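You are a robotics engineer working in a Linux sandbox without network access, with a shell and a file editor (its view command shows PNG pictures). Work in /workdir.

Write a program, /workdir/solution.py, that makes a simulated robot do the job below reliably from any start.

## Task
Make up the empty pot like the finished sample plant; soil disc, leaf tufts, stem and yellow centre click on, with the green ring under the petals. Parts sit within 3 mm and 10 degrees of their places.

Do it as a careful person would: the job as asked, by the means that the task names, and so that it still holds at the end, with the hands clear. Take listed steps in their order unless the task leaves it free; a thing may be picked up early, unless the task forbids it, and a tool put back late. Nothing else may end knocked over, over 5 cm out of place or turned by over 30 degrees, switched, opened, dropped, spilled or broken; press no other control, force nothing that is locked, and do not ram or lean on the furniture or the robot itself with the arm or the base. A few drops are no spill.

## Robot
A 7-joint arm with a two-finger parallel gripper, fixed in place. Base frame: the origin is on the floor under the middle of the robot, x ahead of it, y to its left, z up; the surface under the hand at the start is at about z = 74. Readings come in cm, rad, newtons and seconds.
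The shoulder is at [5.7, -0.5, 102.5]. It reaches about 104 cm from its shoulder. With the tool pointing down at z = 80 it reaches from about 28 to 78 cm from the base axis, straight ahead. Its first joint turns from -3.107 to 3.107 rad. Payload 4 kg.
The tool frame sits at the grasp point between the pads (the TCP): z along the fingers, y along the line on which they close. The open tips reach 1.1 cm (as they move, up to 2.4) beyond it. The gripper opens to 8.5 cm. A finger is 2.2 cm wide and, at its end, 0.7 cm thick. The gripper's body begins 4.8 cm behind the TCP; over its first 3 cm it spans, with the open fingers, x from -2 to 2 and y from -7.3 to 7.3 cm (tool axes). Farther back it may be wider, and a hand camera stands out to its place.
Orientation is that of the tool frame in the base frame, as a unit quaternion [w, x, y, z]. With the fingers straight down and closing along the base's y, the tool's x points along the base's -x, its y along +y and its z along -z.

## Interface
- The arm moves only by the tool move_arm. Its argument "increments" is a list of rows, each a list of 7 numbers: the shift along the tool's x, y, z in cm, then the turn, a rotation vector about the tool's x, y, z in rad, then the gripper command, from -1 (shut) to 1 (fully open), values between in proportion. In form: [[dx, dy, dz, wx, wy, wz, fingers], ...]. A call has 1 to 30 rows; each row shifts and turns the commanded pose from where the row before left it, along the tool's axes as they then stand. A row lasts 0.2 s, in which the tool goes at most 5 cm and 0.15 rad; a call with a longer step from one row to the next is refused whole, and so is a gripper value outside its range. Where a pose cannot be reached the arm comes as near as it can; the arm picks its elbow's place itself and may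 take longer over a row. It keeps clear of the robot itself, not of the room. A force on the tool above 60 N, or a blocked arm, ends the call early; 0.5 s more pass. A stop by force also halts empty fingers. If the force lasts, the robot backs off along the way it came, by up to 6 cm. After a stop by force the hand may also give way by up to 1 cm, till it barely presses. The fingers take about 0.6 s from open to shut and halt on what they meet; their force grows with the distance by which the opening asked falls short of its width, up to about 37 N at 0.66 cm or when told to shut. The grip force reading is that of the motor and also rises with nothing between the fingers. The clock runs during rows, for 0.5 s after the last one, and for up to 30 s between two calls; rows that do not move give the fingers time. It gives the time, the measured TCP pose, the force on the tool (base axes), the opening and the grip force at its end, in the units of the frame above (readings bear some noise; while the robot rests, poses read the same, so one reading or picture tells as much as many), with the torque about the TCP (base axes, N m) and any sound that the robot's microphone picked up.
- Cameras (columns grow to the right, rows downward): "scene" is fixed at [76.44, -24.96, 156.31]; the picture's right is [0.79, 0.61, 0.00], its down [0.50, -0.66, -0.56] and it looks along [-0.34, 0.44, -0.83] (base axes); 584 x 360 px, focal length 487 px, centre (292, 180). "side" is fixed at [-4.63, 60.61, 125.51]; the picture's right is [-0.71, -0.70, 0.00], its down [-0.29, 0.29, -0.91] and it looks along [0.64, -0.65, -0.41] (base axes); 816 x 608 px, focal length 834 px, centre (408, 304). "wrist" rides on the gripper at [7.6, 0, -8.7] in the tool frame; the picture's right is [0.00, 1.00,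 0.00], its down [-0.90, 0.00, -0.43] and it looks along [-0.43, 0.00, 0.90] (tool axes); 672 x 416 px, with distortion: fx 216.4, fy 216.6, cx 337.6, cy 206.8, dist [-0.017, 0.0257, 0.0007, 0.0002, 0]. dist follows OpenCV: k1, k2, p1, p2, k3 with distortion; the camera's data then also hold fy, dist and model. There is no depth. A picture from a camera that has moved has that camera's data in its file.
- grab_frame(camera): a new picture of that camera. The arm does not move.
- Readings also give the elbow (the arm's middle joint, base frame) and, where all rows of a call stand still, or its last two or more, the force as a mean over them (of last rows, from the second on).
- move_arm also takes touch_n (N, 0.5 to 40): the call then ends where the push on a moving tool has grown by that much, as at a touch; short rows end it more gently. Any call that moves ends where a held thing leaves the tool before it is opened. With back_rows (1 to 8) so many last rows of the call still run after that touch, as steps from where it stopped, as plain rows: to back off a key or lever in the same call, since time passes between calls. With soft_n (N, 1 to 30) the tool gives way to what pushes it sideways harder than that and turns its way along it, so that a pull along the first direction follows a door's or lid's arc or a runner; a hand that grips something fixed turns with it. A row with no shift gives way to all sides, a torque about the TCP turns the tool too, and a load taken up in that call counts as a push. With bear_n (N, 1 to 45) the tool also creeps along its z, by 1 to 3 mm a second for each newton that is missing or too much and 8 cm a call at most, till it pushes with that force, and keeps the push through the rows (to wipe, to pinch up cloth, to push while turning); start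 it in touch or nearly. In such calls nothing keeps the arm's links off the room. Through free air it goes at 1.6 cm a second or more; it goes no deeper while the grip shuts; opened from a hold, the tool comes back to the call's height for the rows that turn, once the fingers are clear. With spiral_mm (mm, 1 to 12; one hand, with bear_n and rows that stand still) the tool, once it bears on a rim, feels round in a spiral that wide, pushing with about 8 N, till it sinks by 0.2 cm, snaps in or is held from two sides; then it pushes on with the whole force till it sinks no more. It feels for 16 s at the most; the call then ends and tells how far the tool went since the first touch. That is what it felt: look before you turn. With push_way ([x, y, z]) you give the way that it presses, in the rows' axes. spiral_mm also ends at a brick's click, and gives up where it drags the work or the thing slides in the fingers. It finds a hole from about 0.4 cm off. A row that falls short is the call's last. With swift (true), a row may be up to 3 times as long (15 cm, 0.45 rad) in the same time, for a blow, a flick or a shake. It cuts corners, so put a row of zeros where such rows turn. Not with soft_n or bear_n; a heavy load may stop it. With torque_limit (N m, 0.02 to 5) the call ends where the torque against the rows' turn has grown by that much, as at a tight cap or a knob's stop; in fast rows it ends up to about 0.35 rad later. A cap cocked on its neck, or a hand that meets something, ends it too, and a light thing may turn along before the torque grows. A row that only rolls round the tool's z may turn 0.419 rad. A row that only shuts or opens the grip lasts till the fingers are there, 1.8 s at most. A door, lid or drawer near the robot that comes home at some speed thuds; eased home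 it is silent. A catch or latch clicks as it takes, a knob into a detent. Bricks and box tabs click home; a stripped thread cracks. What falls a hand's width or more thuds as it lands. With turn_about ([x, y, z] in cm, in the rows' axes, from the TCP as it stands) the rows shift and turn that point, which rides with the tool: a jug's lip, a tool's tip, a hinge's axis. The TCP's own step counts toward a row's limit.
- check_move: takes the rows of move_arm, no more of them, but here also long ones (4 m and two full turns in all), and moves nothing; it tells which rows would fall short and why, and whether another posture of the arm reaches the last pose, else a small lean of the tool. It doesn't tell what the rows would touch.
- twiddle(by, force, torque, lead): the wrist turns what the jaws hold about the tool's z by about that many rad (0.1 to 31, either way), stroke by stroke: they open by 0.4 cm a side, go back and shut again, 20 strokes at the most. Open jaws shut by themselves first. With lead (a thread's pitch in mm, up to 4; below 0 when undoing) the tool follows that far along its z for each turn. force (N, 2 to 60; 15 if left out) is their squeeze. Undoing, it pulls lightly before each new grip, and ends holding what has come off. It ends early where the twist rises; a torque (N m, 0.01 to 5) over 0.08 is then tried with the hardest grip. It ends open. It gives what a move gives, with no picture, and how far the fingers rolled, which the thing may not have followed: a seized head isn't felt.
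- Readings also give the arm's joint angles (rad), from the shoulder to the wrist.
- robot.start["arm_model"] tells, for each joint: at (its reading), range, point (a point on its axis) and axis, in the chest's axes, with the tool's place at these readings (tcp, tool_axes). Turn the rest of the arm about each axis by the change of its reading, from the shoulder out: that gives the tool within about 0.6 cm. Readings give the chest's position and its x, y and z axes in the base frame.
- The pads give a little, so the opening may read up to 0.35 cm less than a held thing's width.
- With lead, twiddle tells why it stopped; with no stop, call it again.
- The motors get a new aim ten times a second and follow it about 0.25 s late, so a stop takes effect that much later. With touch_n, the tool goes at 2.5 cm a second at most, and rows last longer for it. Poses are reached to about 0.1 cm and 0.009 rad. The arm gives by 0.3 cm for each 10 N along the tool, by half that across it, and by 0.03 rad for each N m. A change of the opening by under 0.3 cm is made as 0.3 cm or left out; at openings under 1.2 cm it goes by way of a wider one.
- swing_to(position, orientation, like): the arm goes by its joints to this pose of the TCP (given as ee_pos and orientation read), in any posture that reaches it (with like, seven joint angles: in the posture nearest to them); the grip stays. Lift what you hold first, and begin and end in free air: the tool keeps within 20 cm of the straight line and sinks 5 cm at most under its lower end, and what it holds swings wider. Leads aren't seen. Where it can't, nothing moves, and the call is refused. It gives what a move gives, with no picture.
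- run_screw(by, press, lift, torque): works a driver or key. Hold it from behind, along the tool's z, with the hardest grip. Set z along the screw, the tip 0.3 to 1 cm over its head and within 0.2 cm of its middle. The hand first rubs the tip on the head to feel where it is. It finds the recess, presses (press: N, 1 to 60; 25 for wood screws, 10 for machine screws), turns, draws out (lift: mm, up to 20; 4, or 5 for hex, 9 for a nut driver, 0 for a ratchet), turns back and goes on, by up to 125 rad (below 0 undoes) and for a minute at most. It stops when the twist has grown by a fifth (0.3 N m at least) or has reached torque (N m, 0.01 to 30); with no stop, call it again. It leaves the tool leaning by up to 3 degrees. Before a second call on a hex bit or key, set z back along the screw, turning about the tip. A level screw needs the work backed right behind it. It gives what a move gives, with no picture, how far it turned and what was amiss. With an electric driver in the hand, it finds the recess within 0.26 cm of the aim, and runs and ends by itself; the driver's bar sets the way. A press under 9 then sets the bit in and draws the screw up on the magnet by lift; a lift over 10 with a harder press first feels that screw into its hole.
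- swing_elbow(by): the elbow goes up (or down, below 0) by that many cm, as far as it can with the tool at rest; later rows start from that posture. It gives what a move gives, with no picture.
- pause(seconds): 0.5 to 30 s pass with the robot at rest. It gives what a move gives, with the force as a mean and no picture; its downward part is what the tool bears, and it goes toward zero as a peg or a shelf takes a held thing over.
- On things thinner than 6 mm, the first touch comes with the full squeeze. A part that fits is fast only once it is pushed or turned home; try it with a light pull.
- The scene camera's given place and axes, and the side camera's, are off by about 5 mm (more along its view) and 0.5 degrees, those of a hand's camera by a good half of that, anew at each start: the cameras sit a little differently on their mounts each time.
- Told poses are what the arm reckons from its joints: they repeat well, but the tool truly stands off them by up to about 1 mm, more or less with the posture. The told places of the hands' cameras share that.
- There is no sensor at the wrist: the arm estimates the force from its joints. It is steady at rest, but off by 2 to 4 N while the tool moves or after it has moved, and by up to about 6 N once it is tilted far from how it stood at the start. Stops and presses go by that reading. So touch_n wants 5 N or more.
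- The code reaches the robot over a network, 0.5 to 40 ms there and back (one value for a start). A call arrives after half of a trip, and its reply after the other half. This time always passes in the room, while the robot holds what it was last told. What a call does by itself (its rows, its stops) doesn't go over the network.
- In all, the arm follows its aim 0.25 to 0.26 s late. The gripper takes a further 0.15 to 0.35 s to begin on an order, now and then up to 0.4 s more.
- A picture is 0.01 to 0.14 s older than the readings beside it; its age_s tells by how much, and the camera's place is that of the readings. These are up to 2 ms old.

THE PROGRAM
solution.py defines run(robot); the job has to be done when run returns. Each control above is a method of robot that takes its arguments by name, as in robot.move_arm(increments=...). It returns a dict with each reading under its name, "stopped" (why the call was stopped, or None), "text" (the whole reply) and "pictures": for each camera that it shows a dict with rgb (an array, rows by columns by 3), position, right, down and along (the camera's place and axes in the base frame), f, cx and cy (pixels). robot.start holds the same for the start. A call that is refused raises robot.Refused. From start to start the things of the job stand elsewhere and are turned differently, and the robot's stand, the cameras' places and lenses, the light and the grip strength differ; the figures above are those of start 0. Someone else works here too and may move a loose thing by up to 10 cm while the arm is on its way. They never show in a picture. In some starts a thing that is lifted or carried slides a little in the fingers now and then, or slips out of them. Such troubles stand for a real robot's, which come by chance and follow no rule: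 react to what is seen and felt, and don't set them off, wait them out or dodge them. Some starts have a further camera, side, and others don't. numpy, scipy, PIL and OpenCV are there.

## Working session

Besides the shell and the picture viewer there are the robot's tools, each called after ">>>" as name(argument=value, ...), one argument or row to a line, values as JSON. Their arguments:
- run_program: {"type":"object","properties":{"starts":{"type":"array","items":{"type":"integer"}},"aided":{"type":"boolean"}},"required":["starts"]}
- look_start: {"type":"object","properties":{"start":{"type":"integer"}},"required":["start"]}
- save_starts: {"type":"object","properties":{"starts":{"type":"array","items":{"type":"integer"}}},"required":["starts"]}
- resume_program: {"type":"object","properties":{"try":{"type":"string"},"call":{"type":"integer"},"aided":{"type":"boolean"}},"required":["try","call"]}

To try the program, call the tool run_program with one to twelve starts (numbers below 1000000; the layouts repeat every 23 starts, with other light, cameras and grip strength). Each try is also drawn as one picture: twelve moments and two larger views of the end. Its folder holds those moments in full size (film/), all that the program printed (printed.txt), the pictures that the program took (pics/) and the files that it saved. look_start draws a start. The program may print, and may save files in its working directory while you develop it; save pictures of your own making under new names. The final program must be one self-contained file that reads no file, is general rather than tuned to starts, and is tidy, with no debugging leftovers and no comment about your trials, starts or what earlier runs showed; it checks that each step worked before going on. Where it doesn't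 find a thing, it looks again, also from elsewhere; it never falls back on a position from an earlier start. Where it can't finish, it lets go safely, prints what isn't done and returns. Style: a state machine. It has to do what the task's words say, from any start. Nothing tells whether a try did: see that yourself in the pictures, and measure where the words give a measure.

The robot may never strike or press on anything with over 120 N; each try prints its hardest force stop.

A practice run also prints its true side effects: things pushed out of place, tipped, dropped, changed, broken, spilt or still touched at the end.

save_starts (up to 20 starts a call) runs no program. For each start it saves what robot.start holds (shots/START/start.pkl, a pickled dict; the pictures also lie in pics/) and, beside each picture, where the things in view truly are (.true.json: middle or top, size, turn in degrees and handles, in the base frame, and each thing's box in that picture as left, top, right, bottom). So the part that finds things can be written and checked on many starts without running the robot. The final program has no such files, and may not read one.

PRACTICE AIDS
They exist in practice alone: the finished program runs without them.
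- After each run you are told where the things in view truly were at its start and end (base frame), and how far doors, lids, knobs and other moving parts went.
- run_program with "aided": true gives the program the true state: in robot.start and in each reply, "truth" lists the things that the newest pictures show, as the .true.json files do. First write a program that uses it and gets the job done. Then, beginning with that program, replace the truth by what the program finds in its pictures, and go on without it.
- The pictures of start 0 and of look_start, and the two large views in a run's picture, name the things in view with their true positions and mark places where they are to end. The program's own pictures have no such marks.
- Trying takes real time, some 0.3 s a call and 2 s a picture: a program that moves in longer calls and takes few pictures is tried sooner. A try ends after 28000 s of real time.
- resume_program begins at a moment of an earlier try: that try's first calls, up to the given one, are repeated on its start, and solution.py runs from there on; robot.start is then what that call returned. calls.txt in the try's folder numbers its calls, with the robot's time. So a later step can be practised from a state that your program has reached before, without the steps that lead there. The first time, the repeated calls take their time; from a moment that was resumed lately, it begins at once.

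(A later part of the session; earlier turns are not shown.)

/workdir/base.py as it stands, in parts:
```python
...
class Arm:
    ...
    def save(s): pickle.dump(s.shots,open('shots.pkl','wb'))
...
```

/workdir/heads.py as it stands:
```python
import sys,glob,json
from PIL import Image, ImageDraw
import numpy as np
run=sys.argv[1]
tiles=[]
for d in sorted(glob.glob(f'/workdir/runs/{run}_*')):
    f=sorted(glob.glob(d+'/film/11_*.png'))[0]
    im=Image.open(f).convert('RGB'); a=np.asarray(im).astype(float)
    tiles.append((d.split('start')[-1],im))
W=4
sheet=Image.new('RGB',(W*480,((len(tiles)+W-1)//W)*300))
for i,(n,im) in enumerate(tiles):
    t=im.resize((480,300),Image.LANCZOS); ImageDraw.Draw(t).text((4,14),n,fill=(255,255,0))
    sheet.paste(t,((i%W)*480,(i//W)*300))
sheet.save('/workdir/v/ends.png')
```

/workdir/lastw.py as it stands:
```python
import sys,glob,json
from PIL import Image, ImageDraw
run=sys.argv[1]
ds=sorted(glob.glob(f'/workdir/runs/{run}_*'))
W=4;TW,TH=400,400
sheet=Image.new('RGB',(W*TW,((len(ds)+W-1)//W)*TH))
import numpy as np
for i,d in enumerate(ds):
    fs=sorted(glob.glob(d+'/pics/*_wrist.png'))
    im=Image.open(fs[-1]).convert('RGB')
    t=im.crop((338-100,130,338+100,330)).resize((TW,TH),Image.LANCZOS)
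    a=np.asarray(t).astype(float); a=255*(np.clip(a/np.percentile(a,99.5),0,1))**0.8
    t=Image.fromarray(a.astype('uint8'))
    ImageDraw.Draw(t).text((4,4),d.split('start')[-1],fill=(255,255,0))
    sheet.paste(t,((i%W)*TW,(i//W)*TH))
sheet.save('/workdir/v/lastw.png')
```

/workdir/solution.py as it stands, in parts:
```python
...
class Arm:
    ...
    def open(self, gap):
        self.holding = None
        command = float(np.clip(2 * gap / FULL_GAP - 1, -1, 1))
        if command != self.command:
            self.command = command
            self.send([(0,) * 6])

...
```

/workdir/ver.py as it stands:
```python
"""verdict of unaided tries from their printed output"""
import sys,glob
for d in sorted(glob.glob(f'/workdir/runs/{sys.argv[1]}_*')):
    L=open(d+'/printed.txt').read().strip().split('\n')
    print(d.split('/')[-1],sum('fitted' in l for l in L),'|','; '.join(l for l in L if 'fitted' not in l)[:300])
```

View /workdir/v/a.png

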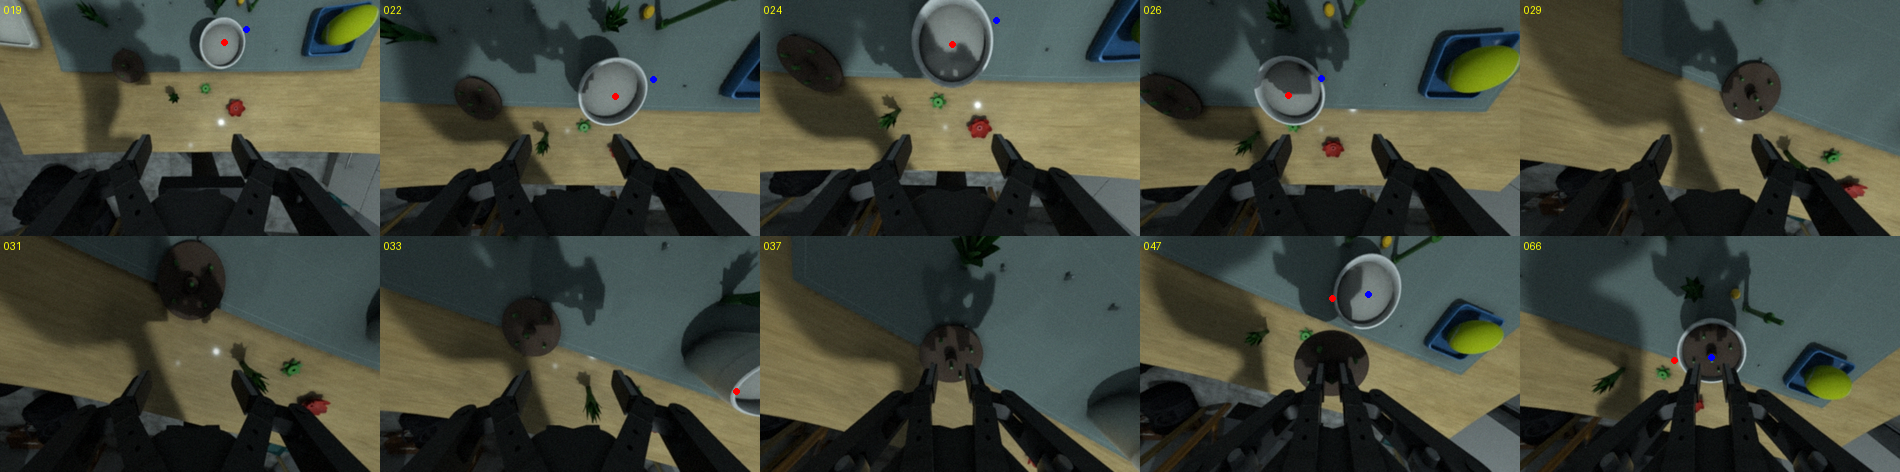

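View /workdir/v/lastw.png

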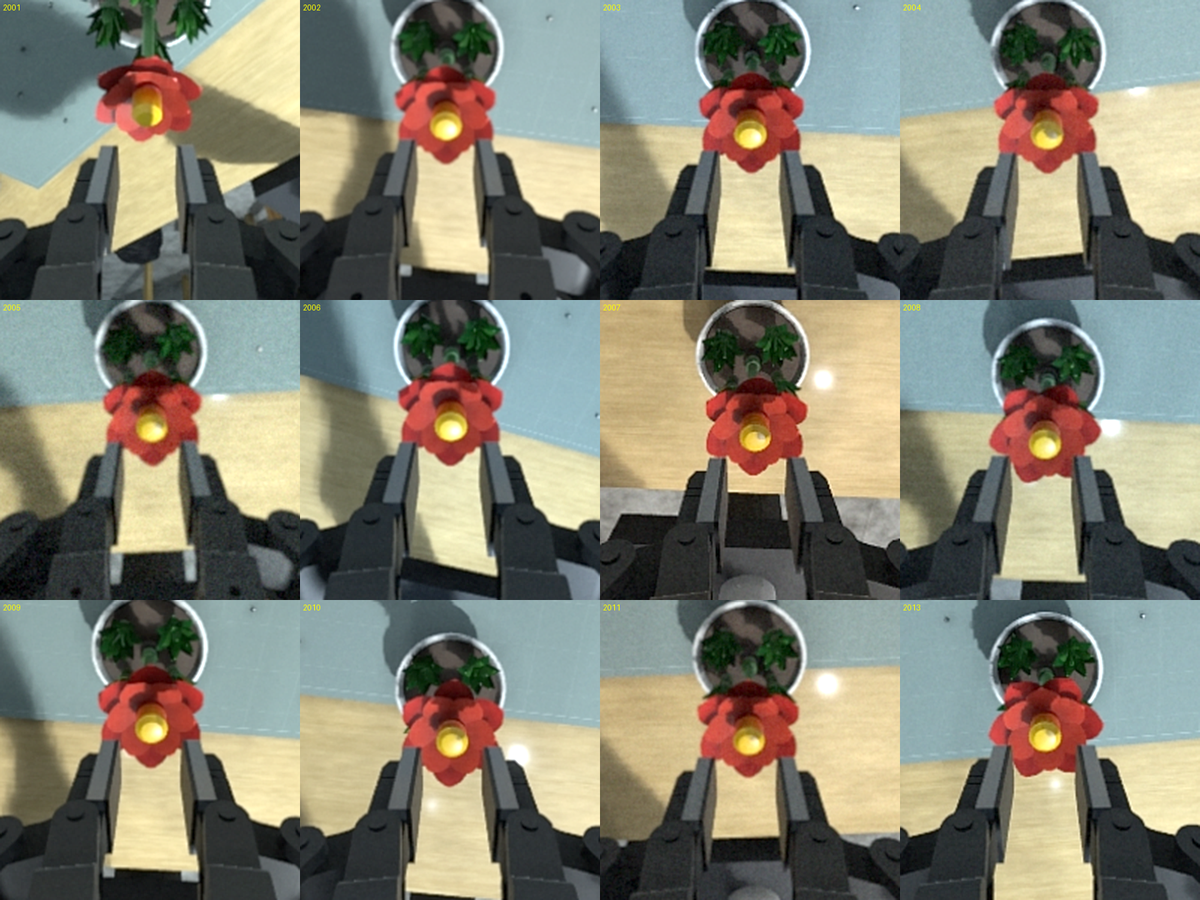

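>>> run_program(
  starts=[2012,2014,2015,2016,2017,2018,2019,2020,2021,2022,2023],
)

```text
start 2012: the program ran to its end; ended at 556 s after 368 calls; force stops 0; side effects: none; picture: runs/039_start2012/film.png
truly, at the start (base frame, cm): empty flower pot middle [64.1, 11.8, 78.6], turned 149.0 degrees; sepal ring middle [56.9, -7.6, 75.4], turned 21.0 degrees; petal ring middle [47.6, 13.1, 74.8], turned 80.0 degrees; soil disc middle [59.9, 26.6, 76.6], turned -78.0 degrees; leaf tuft middle [67.2, 35.5, 78.7], turned -176.0 degrees; leaf tuft middle [78.0, 16.3, 78.7], turned -8.0 degrees; leaf tuft middle [66.8, 43.7, 78.7], turned -140.0 degrees; leaf tuft middle [48.5, 39.9, 77.8], turned -51.0 degrees; flower stem middle [68.7, 2.5, 81.2], turned -90.0 degrees; flower centre middle [76.0, -0.1, 75.8], turned 154.0 degrees
truly, at the end (base frame, cm): empty flower pot middle [64.1, 11.8, 78.6], turned 150.0 degrees; sepal ring middle [64.2, 11.8, 93.8], turned 2.0 degrees; petal ring middle [64.2, 11.8, 95.1], turned 72.0 degrees; soil disc middle [64.1, 11.8, 82.5], turned -78.0 degrees; leaf tuft middle [65.7, 14.2, 85.4], turned -150.0 degrees; leaf tuft middle [66.6, 10.1, 85.4], turned -56.0 degrees; leaf tuft middle [61.7, 13.4, 85.4], turned 127.0 degrees; leaf tuft middle [62.5, 9.3, 85.4], turned 140.0 degrees; flower stem middle [64.1, 11.8, 89.6], turned -60.0 degrees; flower centre middle [64.1, 11.8, 96.1], turned 168.0 degrees
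soil disc fitted
leaf tuft fitted
leaf tuft fitted
aim: the part slipped in the fingers
leaf tuft fitted
leaf tuft fitted
stem fitted
green ring fitted
petal ring fitted
yellow centre fitted
the plant is made up

start 2014: the program ran to its end; ended at 463 s after 328 calls; force stops 0; side effects: none; picture: runs/039_start2014/film.png
truly, at the start (base frame, cm): empty flower pot middle [61.5, 14.4, 78.6], turned -102.0 degrees; sepal ring middle [54.6, 2.9, 75.4], turned 50.0 degrees; petal ring middle [46.6, 0.9, 74.8], turned -109.0 degrees; soil disc middle [61.8, 29.7, 76.6], turned 137.0 degrees; leaf tuft middle [74.7, 23.1, 78.7], turned -66.0 degrees; leaf tuft middle [74.1, 12.2, 78.7], turned 152.0 degrees; leaf tuft middle [70.8, 41.2, 78.7], turned -142.0 degrees; leaf tuft middle [55.5, 40.3, 78.7], turned 3.0 degrees; flower stem middle [67.9, 3.5, 81.2], turned -90.0 degrees; flower centre middle [75.3, -5.9, 75.8], turned -64.0 degrees; plant kit board middle [68.9, 14.0, 74.8], turned -90.0 degrees; tennis ball middle [61.4, -17.0, 78.6], turned 90.0 degrees; blue odds dish middle [61.4, -17.0, 76.0], turned -90.0 degrees
truly, at the end (base frame, cm): empty flower pot middle [61.6, 14.4, 78.6], turned -102.0 degrees; sepal ring middle [61.6, 14.4, 93.8], turned 63.0 degrees; petal ring middle [61.5, 14.4, 95.1], turned -105.0 degrees; soil disc middle [61.6, 14.4, 82.5], turned 105.0 degrees; leaf tuft middle [64.1, 13.0, 85.4], turned -108.0 degrees; leaf tuft middle [63.0, 17.0, 85.4], turned -163.0 degrees; leaf tuft middle [59.0, 15.9, 85.4], turned -23.0 degrees; leaf tuft middle [60.1, 11.9, 85.4], turned -163.0 degrees; flower stem middle [61.6, 14.4, 89.6], turned -72.0 degrees; flower centre middle [61.6, 14.4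, 96.1], turned -51.0 degrees
soil disc fitted
leaf tuft fitted
leaf tuft fitted
leaf tuft fitted
leaf tuft fitted
stem fitted
green ring fitted
petal ring fitted
yellow centre fitted
the plant is made up

start 2015: the program ran to its end; ended at 518 s after 350 calls; force stops 0; side effects: none; picture: runs/039_start2015/film.png
truly, at the start (base frame, cm): empty flower pot middle [56.3, 12.9, 78.6], turned -4.0 degrees; sepal ring middle [59.6, 27.2, 75.4], turned 124.0 degrees; petal ring middle [47.5, -2.9, 74.8], turned -3.0 degrees; soil disc middle [38.6, 23.6, 75.7], turned 6.0 degrees; leaf tuft middle [66.7, 11.3, 78.7], turned 129.0 degrees; leaf tuft middle [72.9, 28.7, 78.7], turned -89.0 degrees; leaf tuft middle [66.7, 32.2, 78.7], turned -127.0 degrees; leaf tuft middle [63.0, 41.1, 78.7], turned 87.0 degrees; flower stem middle [67.9, -1.5, 81.2], turned -90.0 degrees; flower centre middle [70.5, 1.4, 75.8], turned 119.0 degrees
truly, at the end (base frame, cm): empty flower pot middle [56.4, 12.9, 78.6], turned -4.0 degrees; sepal ring middle [56.4, 12.9, 93.8], turned 97.0 degrees; petal ring middle [56.4, 12.9, 95.1], turned 16.0 degrees; soil disc middle [56.4, 12.9, 82.5], turned 15.0 degrees; leaf tuft middle [58.9, 11.5, 85.4], turned 83.0 degrees; leaf tuft middle [54.9, 10.4, 85.4], turned -33.0 degrees; leaf tuft middle [57.8, 15.5, 85.4], turned -97.0 degrees; leaf tuft middle [53.8, 14.4, 85.4], turned -152.0 degrees; flower stem middle [56.4, 12.9, 89.6], turned -74.0 degrees; flower centre middle [56.4, 12.9, 96.1], turned 117.0 degrees
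soil disc fitted
leaf tuft fitted
leaf tuft fitted
grasp: the part slipped in the fingers
recover: the arm was stopped: stopped in row 2: the held thing left the tool; the commanded pose is now the measured one
leaf tuft fitted
leaf tuft fitted
stem fitted
green ring fitted
petal ring fitted
yellow centre fitted
the plant is made up

start 2016: the program ran to its end; ended at 410 s after 284 calls; force stops 0; side effects: none; picture: runs/039_start2016/film.png
truly, at the start (base frame, cm): empty flower pot middle [59.4, -1.0, 78.6], turned -90.0 degrees; sepal ring middle [39.2, -2.6, 74.5], turned -51.0 degrees; petal ring middle [56.3, -17.2, 75.7], turned -26.0 degrees; soil disc middle [45.9, 11.2, 76.4], turned 172.0 degrees; leaf tuft middle [69.3, -11.4, 78.7], turned -69.0 degrees; leaf tuft middle [66.9, 11.6, 78.7], turned -47.0 degrees; leaf tuft middle [67.5, 23.7, 78.7], turned -46.0 degrees; leaf tuft middle [50.7, 29.9, 78.7], turned -154.0 degrees; flower stem middle [62.9, -11.5, 81.2], turned -90.0 degrees; flower centre middle [63.9, -23.2, 75.8], turned -137.0 degrees; plant kit board middle [63.9, -1.0, 74.8], turned -90.0 degrees; tennis ball middle [56.4, -32.0, 78.6], turned 90.0 degrees
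truly, at the end (base frame, cm): empty flower pot middle [59.4, -1.1, 78.6], turned -87.0 degrees; sepal ring middle [59.5, -1.1, 93.8], turned -52.0 degrees; petal ring middle [59.4, -1.1, 95.1], turned -63.0 degrees; soil disc middle [59.4, -1.1, 82.5], turned -177.0 degrees; leaf tuft middle [61.6, -3.0, 85.4], turned -95.0 degrees; leaf tuft middle [61.4, 1.1, 85.4], turned -14.0 degrees; leaf tuft middle [57.4, -3.3, 85.4], turned 165.0 degrees; leaf tuft middle [57.2, 0.9, 85.4], turned -44.0 degrees; flower stem middle [59.4, -1.1, 89.6], turned -48.0 degrees; flower centre middle [59.4, -1.1, 96.1], turned -140.0 degrees; plant kit board middle [63.9, -1.0, 74.8], turned -90.0 degrees
soil disc fitted
leaf tuft fitted
leaf tuft fitted
leaf tuft fitted
leaf tuft fitted
stem fitted
green ring fitted
petal ring fitted
yellow centre fitted
the plant is made up

start 2017: the program ran to its end; ended at 413 s after 292 calls; force stops 0; side effects: none; picture: runs/039_start2017/film.png
truly, at the start (base frame, cm): empty flower pot middle [53.9, -3.8, 78.6], turned -26.0 degrees; sepal ring middle [43.8, 7.9, 74.5], turned 104.0 degrees; petal ring middle [48.3, -21.3, 75.7], turned -122.0 degrees; soil disc middle [54.1, 12.5, 76.6], turned -78.0 degrees; leaf tuft middle [73.9, -4.6, 78.7], turned -159.0 degrees; leaf tuft middle [66.2, 0.9, 78.7], turned 91.0 degrees; leaf tuft middle [62.2, 32.1, 78.7], turned 37.0 degrees; leaf tuft middle [49.2, 24.5, 78.7], turned 178.0 degrees; flower stem middle [62.9, -11.5, 81.2], turned -90.0 degrees; flower centre middle [59.7, -22.1, 75.8], turned -45.0 degrees; plant kit board middle [63.9, -1.0, 74.8], turned -90.0 degrees
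truly, at the end (base frame, cm): empty flower pot middle [53.7, -3.8, 78.6], turned -25.0 degrees; sepal ring middle [53.7, -3.8, 93.8], turned 84.0 degrees; petal ring middle [53.7, -3.8, 95.1], turned -123.0 degrees; soil disc middle [53.7, -3.8, 82.5], turned -97.0 degrees; leaf tuft middle [55.5, -6.1, 85.4], turned 150.0 degrees; leaf tuft middle [56.0, -2.0, 85.4], turned 128.0 degrees; leaf tuft middle [51.4, -5.6, 85.4], turned -136.0 degrees; leaf tuft middle [51.9, -1.5, 85.4], turned -83.0 degrees; flower stem middle [53.7, -3.8, 89.6], turned -63.0 degrees; flower centre middle [53.7, -3.8, 96.1], turned 8.0 degrees; plant kit board middle [63.9, -1.0, 74.8], turned -90.0 degrees
soil disc fitted
leaf tuft fitted
leaf tuft fitted
leaf tuft fitted
leaf tuft fitted
stem fitted
green ring fitted
petal ring fitted
yellow centre fitted
the plant is made up

start 2018: the program ran to its end; ended at 407 s after 287 calls; force stops 0; side effects: none; picture: runs/039_start2018/film.png
truly, at the start (base frame, cm): empty flower pot middle [59.0, 0.9, 78.6], turned 92.0 degrees; sepal ring middle [45.1, -10.4, 74.5], turned 26.0 degrees; petal ring middle [54.0, -16.9, 75.7], turned 149.0 degrees; soil disc middle [46.5, 6.4, 76.4], turned -80.0 degrees; leaf tuft middle [73.7, -0.4, 78.7], turned -10.0 degrees; leaf tuft middle [63.8, 12.5, 78.7], turned 56.0 degrees; leaf tuft middle [67.2, 22.3, 78.7], turned 44.0 degrees; leaf tuft middle [53.0, 27.0, 78.7], turned 85.0 degrees; flower stem middle [62.9, -16.5, 81.2], turned -90.0 degrees; flower centre middle [72.5, 4.9, 75.8], turned -48.0 degrees; plant kit board middle [63.9, -6.0, 74.8], turned -90.0 degrees
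truly, at the end (base frame, cm): empty flower pot middle [59.1, 1.0, 78.6], turned 92.0 degrees; sepal ring middle [59.1, 1.0, 93.8], turned 43.0 degrees; petal ring middle [59.1, 1.0, 95.1], turned -180.0 degrees; soil disc middle [59.1, 1.0, 82.5], turned -90.0 degrees; leaf tuft middle [61.1, -1.1, 85.4], turned -56.0 degrees; leaf tuft middle [61.1, 3.0, 85.4], turned 85.0 degrees; leaf tuft middle [57.0, 3.0, 85.4], turned 166.0 degrees; leaf tuft middle [57.0, -1.1, 85.4], turned -80.0 degrees; flower stem middle [59.1, 1.0, 89.6], turned -68.0 degrees; flower centre middle [59.1, 1.0, 96.1], turned -51.0 degrees; plant kit board middle [63.9, -6.0, 74.8], turned -90.0 degrees
soil disc fitted
leaf tuft fitted
leaf tuft fitted
leaf tuft fitted
leaf tuft fitted
stem fitted
green ring fitted
petal ring fitted
yellow centre fitted
the plant is made up

start 2019: the program ran to its end; ended at 467 s after 336 calls; force stops 0; side effects: none; picture: runs/039_start2019/film.png
truly, at the start (base frame, cm): empty flower pot middle [44.4, -2.9, 78.2], turned -140.0 degrees; sepal ring middle [56.4, -17.0, 75.4], turned 127.0 degrees; petal ring middle [44.0, -20.5, 74.8], turned 113.0 degrees; soil disc middle [49.9, 17.8, 76.6], turned -160.0 degrees; leaf tuft middle [65.5, 24.6, 78.7], turned -150.0 degrees; leaf tuft middle [71.6, 7.5, 78.7], turned 166.0 degrees; leaf tuft middle [59.8, 29.8, 78.7], turned -86.0 degrees; leaf tuft middle [58.2, 5.2, 78.7], turned -144.0 degrees; flower stem middle [62.9, -6.5, 81.2], turned -90.0 degrees; flower centre middle [66.6, -8.8, 75.8], turned 85.0 degrees; tennis ball middle [56.4, -27.0, 78.6], turned 90.0 degrees; blue odds dish middle [56.4, -27.0, 76.0], turned -90.0 degrees
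truly, at the end (base frame, cm): empty flower pot middle [43.1, -2.4, 77.7], turned -142.0 degrees; sepal ring middle [43.1, -2.4, 92.9], turned 170.0 degrees; petal ring middle [43.1, -2.4, 94.2], turned 118.0 degrees; soil disc middle [43.1, -2.4, 81.6], turned 177.0 degrees; leaf tuft middle [41.2, -0.2, 84.5], turned -34.0 degrees; leaf tuft middle [45.1, -4.6, 84.5], turned 136.0 degrees; leaf tuft middle [40.9, -4.4, 84.5], turned 116.0 degrees; leaf tuft middle [45.3, -0.4, 84.5], turned -107.0 degrees; flower stem middle [43.1, -2.4, 88.7], turned -87.0 degrees; flower centre middle [43.1, -2.4, 95.2], turned 98.0 degrees; tennis ball middle [56.4, -27.0, 78.6], turned 90.0 degrees; plant kit board middle [63.9, 4.0, 74.8], turned -90.0 degrees
soil disc fitted
leaf tuft fitted
leaf tuft fitted
leaf tuft fitted
leaf tuft fitted
stem fitted
green ring fitted
petal ring fitted
yellow centre fitted
the plant is made up

start 2020: the program ran to its end; ended at 444 s after 325 calls; force stops 0; side effects: none; picture: runs/039_start2020/film.png
truly, at the start (base frame, cm): empty flower pot middle [50.3, 20.5, 78.3], turned 11.0 degrees; sepal ring middle [47.2, 31.0, 74.5], turned -25.0 degrees; petal ring middle [57.6, 2.3, 75.7], turned -90.0 degrees; soil disc middle [45.5, 4.7, 75.7], turned 26.0 degrees; leaf tuft middle [76.4, 0.0, 78.7], turned 90.0 degrees; leaf tuft middle [65.9, 23.5, 78.7], turned 104.0 degrees; leaf tuft middle [68.1, 38.4, 78.7], turned -161.0 degrees; leaf tuft middle [41.1, 30.5, 77.8], turned 48.0 degrees; flower stem middle [67.9, 2.6, 81.2], turned -90.0 degrees; flower centre middle [67.3, 14.2, 75.8], turned -151.0 degrees; tennis ball middle [61.5, -17.9, 78.6], turned 90.0 degrees; blue odds dish middle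 [61.5, -17.9, 76.0], turned -90.0 degrees
truly, at the end (base frame, cm): empty flower pot middle [47.7, 20.5, 77.7], turned 12.0 degrees; sepal ring middle [47.8, 20.6, 92.9], turned -58.0 degrees; petal ring middle [47.8, 20.6, 94.2], turned -93.0 degrees; soil disc middle [47.7, 20.5, 81.6], turned 27.0 degrees; leaf tuft middle [46.8, 17.7, 84.5], turned -18.0 degrees; leaf tuft middle [48.6, 23.3, 84.5], turned 161.0 degrees; leaf tuft middle [44.9, 21.4, 84.5], turned -27.0 degrees; leaf tuft middle [50.5, 19.6, 84.5], turned -15.0 degrees; flower stem middle [47.7, 20.5, 88.7], turned -66.0 degrees; flower centre middle [47.7, 20.5, 95.2], turned -139.0 degrees
soil disc fitted
leaf tuft fitted
leaf tuft fitted
leaf tuft fitted
leaf tuft fitted
stem fitted
green ring fitted
petal ring fitted
yellow centre fitted
the plant is made up

start 2021: the program ran to its end; ended at 449 s after 322 calls; force stops 0; side effects: none; picture: runs/039_start2021/film.png
truly, at the start (base frame, cm): empty flower pot middle [45.4, 1.8, 77.7], turned -158.0 degrees; sepal ring middle [61.9, 5.8, 75.4], turned 27.0 degrees; petal ring middle [47.0, -10.1, 74.8], turned -60.0 degrees; soil disc middle [50.3, 17.4, 76.3], turned -154.0 degrees; leaf tuft middle [75.8, 0.5, 78.7], turned 110.0 degrees; leaf tuft middle [77.2, 10.3, 78.7], turned 164.0 degrees; leaf tuft middle [71.6, 39.0, 78.7], turned 125.0 degrees; leaf tuft middle [62.8, 32.9, 78.7], turned 113.0 degrees; flower stem middle [68.4, -1.7, 81.2], turned -90.0 degrees; flower centre middle [67.1, -12.1, 75.8], turned -143.0 degrees; tennis ball middle [62.0, -22.3, 78.6], turned 90.0 degrees; blue odds dish middle [62.0, -22.3, 76.0], turned -90.0 degrees
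truly, at the end (base frame, cm): empty flower pot middle [45.0, 1.6, 77.7], turned -157.0 degrees; sepal ring middle [45.0, 1.6, 92.9], turned 23.0 degrees; petal ring middle [45.0, 1.6, 94.2], turned 1.0 degrees; soil disc middle [45.0, 1.6, 81.6], turned -176.0 degrees; leaf tuft middle [47.2, -0.3, 84.5], turned 69.0 degrees; leaf tuft middle [46.9, 3.8, 84.5], turned -158.0 degrees; leaf tuft middle [42.8, 3.6, 84.5], turned -126.0 degrees; leaf tuft middle [43.0, -0.6, 84.5], turned -49.0 degrees; flower stem middle [45.0, 1.6, 88.7], turned -92.0 degrees; flower centre middle [45.0, 1.6, 95.2], turned -154.0 degrees; tennis ball middle [62.0, -22.3, 78.6], turned 90.0 degrees
soil disc fitted
leaf tuft fitted
leaf tuft fitted
leaf tuft fitted
leaf tuft fitted
stem fitted
green ring fitted
petal ring fitted
yellow centre fitted
the plant is made up

start 2022: the program ran to its end; ended at 541 s after 375 calls; force stops 0; side effects: none; picture: runs/039_start2022/film.png
truly, at the start (base frame, cm): empty flower pot middle [45.6, 3.1, 78.5], turned -29.0 degrees; sepal ring middle [58.4, 15.9, 75.4], turned -56.0 degrees; petal ring middle [46.9, -8.1, 75.7], turned 74.0 degrees; soil disc middle [35.7, 17.2, 75.7], turned -98.0 degrees; leaf tuft middle [61.7, 3.6, 78.7], turned 24.0 degrees; leaf tuft middle [69.3, 19.0, 78.7], turned -111.0 degrees; leaf tuft middle [66.9, 32.2, 78.7], turned 65.0 degrees; leaf tuft middle [48.8, 34.8, 78.7], turned 160.0 degrees; flower stem middle [61.5, -7.7, 81.2], turned -92.0 degrees; flower centre middle [60.9, -4.2, 75.8], turned -77.0 degrees; tennis ball middle [54.4, -28.0, 78.6], turned 88.0 degrees; blue odds dish middle [54.4, -28.0, 76.0], turned -92.0 degrees; plant kit board middle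 [62.8, 2.8, 74.8], turned -92.0 degrees
truly, at the end (base frame, cm): empty flower pot middle [41.8, 3.4, 77.7], turned -24.0 degrees; sepal ring middle [41.8, 3.4, 92.9], turned -63.0 degrees; petal ring middle [41.8, 3.4, 94.2], turned 127.0 degrees; soil disc middle [41.8, 3.4, 81.6], turned -87.0 degrees; leaf tuft middle [43.7, 5.6, 84.5], turned 73.0 degrees; leaf tuft middle [44.0, 1.4, 84.5], turned -167.0 degrees; leaf tuft middle [39.8, 1.2, 84.5], turned -58.0 degrees; leaf tuft middle [39.6, 5.3, 84.5], turned -106.0 degrees; flower stem middle [41.8, 3.4, 88.7], turned -72.0 degrees; flower centre middle [41.8, 3.4, 95.2], turned -29.0 degrees; plant kit board middle [62.8, 2.8, 74.8], turned -92.0 degrees
soil disc fitted
leaf tuft fitted
leaf tuft fitted
leaf tuft fitted
leaf tuft fitted
stem fitted
green ring fitted
petal ring fitted
yellow centre fitted
the plant is made up

start 2023: the program ran to its end; ended at 463 s after 322 calls; force stops 0; side effects: none; picture: runs/039_start2023/film.png
truly, at the start (base frame, cm): empty flower pot middle [63.1, -13.8, 78.6], turned -5.0 degrees; sepal ring middle [62.0, -21.9, 75.4], turned 93.0 degrees; petal ring middle [57.4, -3.7, 75.7], turned 81.0 degrees; soil disc middle [53.9, 11.4, 76.3], turned 139.0 degrees; leaf tuft middle [73.0, -19.7, 78.7], turned 82.0 degrees; leaf tuft middle [78.0, -7.7, 78.7], turned -90.0 degrees; leaf tuft middle [73.2, 17.6, 78.7], turned -61.0 degrees; leaf tuft middle [63.6, 28.0, 78.7], turned 81.0 degrees; flower stem middle [71.1, -15.7, 81.2], turned -91.0 degrees; flower centre middle [80.3, -14.8, 75.8], turned 105.0 degrees
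truly, at the end (base frame, cm): empty flower pot middle [63.2, -13.8, 78.6], turned -5.0 degrees; sepal ring middle [63.2, -13.8, 93.8], turned 93.0 degrees; petal ring middle [63.2, -13.8, 95.1], turned 46.0 degrees; soil disc middle [63.2, -13.8, 82.5], turned 160.0 degrees; leaf tuft middle [65.8, -12.6, 85.4], turned 168.0 degrees; leaf tuft middle [64.4, -16.5, 85.4], turned -153.0 degrees; leaf tuft middle [61.9, -11.2, 85.4], turned 41.0 degrees; leaf tuft middle [60.5, -15.1, 85.4], turned -104.0 degrees; flower stem middle [63.2, -13.8, 89.6], turned -96.0 degrees; flower centre middle [63.2, -13.8, 96.1], turned 106.0 degrees
soil disc fitted
leaf tuft fitted
leaf tuft fitted
leaf tuft fitted
leaf tuft fitted
stem fitted
green ring fitted
petal ring fitted
yellow centre fitted
the plant is made up
```

```bash
cd /workdir; python3 lastw.py 039; python3 heads.py 039; python3 - <<'E'
from PIL import Image
Image.open('/workdir/v/lastw.png').resize((1200,900),Image.LANCZOS).save('/workdir/v/lastw.png')
Image.open('/workdir/v/ends.png').resize((1600,750),Image.LANCZOS).save('/workdir/v/ends.png')
E
python3 ver.py 038; python3 ver.py 039; cmp solution.py runs/039_start2023/solution.py && echo same; grep -nE "open\(['\"]|pickle|np\.load|imread|truth|import " solution.py; grep -n "#" solution.py | grep -v "# ---" | cut -c1-170
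```

```text
038_start2001 9 | the plant is made up
038_start2002 9 | the plant is made up
038_start2003 9 | the plant is made up
038_start2004 9 | lay_flat: the part slipped in the fingers; recover: the arm was stopped: stopped in row 1: the held thing left the tool; the commanded pose is now the measured one; the plant is made up
038_start2005 9 | the leaf tuft did not go in; the plant is made up
038_start2006 9 | the plant is made up
038_start2007 9 | the plant is made up
038_start2008 9 | the plant is made up
038_start2009 9 | the plant is made up
038_start2010 9 | grasp: the part slipped in the fingers; the plant is made up
038_start2011 9 | the plant is made up
038_start2013 9 | the plant is made up
039_start2012 9 | aim: the part slipped in the fingers; the plant is made up
039_start2014 9 | the plant is made up
039_start2015 9 | grasp: the part slipped in the fingers; recover: the arm was stopped: stopped in row 2: the held thing left the tool; the commanded pose is now the measured one; the plant is made up
039_start2016 9 | the plant is made up
039_start2017 9 | the plant is made up
039_start2018 9 | the plant is made up
039_start2019 9 | the plant is made up
039_start2020 9 | the plant is made up
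039_start2021 9 | the plant is made up
039_start2022 9 | the plant is made up
039_start2023 9 | the plant is made up
same
8:from contextlib import suppress
9:from dataclasses import dataclass, field, replace
11:import cv2
12:import numpy as np
13:from scipy.ndimage import map_coordinates, maximum_filter1d
14:from scipy.optimize import least_squares
15:from scipy.spatial.transform import Rotation
20:BOARD_PINS = [(-10.3, -19.0), (-1.0, -10.5), (0.4, 10.0), (0.0, 16.8), (-3.1, 23.3), (-10.0, 23.3)]  # from its middle
167:# Outlines in the plane (ln R/G, ln B/G) once the wood is balanced, and their edges' softness.
303:# Edges of an open finger pad that stand out against the table: ends and number of samples.
352:    model: list            # painted solids, as the colour maps show them
353:    hull: list             # (radius, height) pairs of the shape that it rests on
356:    period: float = 0.0    # angle after which it looks the same again; 0 if it is round
357:    hold: float = 0.0      # height of the point that the pads take
358:    depth: float = 0.0     # how far the finger tips reach past that point
359:    floor: float = 0.0     # height that the finger tips have to stay above
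360:    width: float = 0.0     # opening when it is held
361:    opening: float = 0.0   # opening to come down on it with
362:    seat: float = 0.0      # height of its place above the pot's underside
363:    entry: float = 0.0     # how far above its place it first meets what takes it
365:    lying: float = np.pi / 2  # lean of its axis when it lies on its side
366:    mark: list = None      # the foot or the hole, which shows best where it is in the hand
443:    perched: bool = False  # whether it rests on or against something else
908:GIVE = 0.065  # how far the arm's aim lies beyond the tool for each newton that it pushes with
940:        return np.inf  # the upper arm would stand upright, where the first joint winds up
1133:SKIM = 0.05  # how near the finger tips may come to the ground
1163:        self.seated = []       # parts in place, with their poses in the pot's frame
1164:        self.part = None       # the loose part that is being worked on
1165:        self.held = None       # its pose in the tool frame, while it is held
1166:        self.place = None      # its place, in the pot's frame
1167:        self.seat = None       # the same place in the base frame, as last measured
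1168:        self.shunned = []      # headings of the hand from which it could not be taken
1278:            # Each round twists the elbow a little, so it goes the way that untwists it.
1426:            # Its two ends differ little, so each is looked at from well out in front of it.
1692:        # A part fits at any spin, so its place turns with it and the hand keeps its planned heading.
```

View /workdir/v/ends.png

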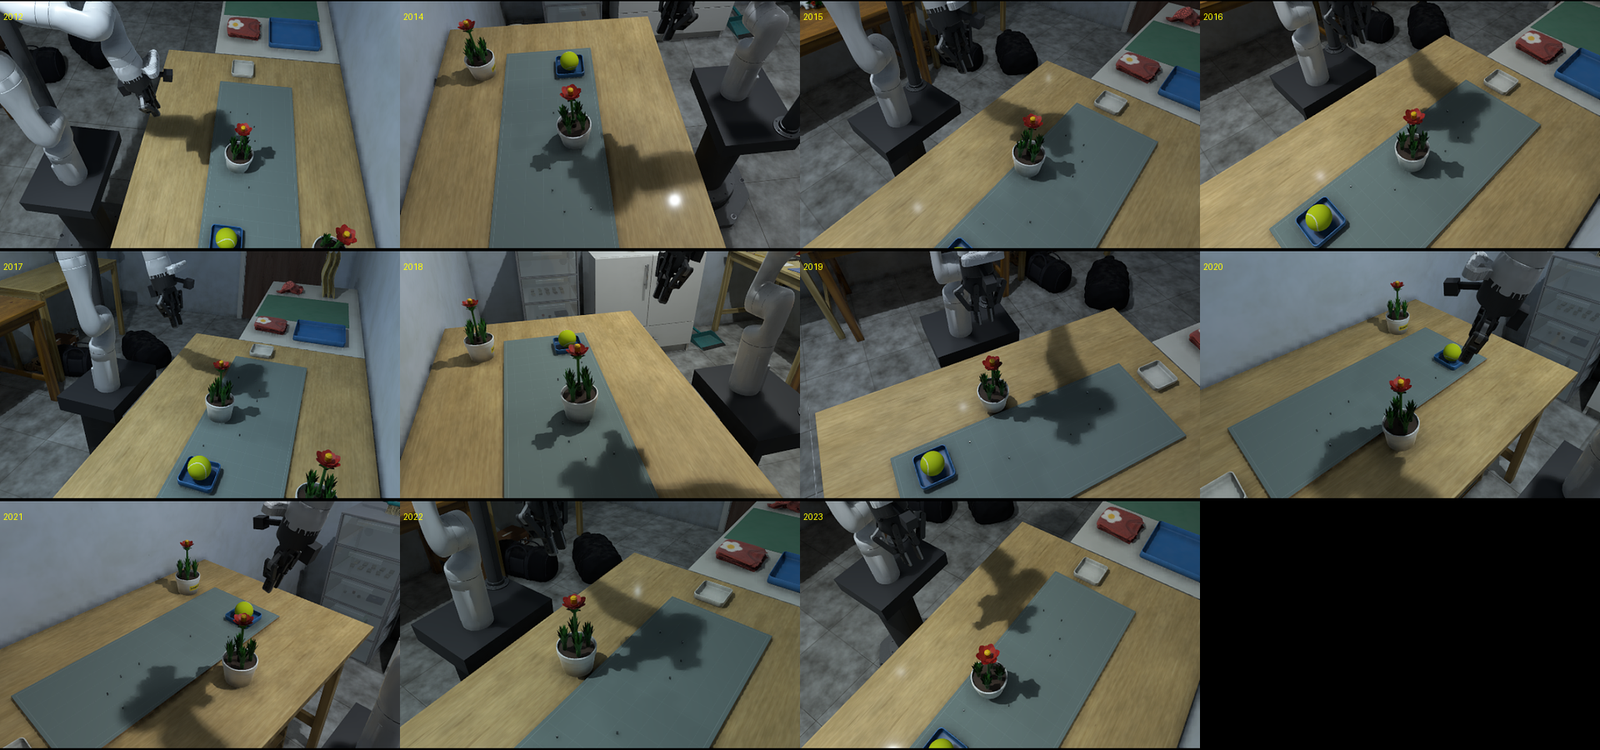

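View /workdir/v/lastw.png

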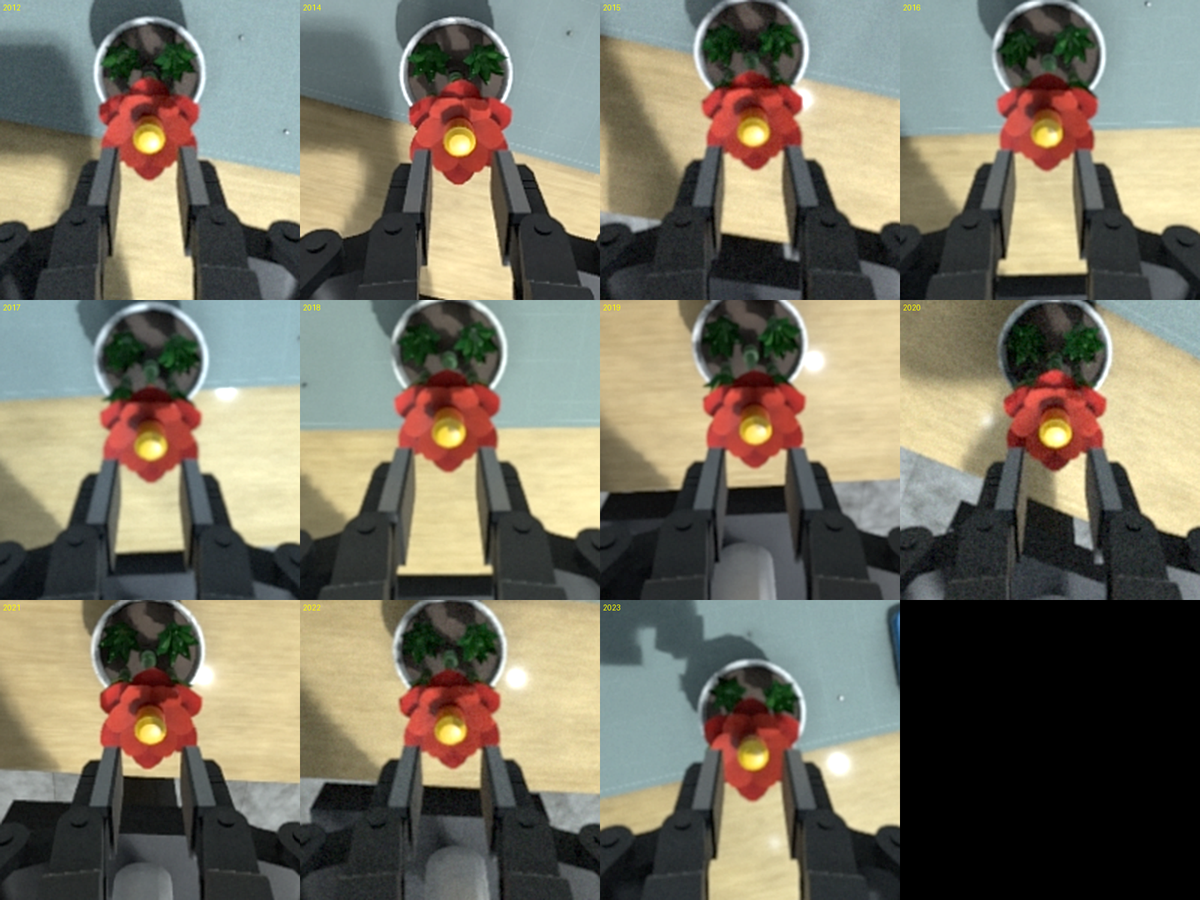

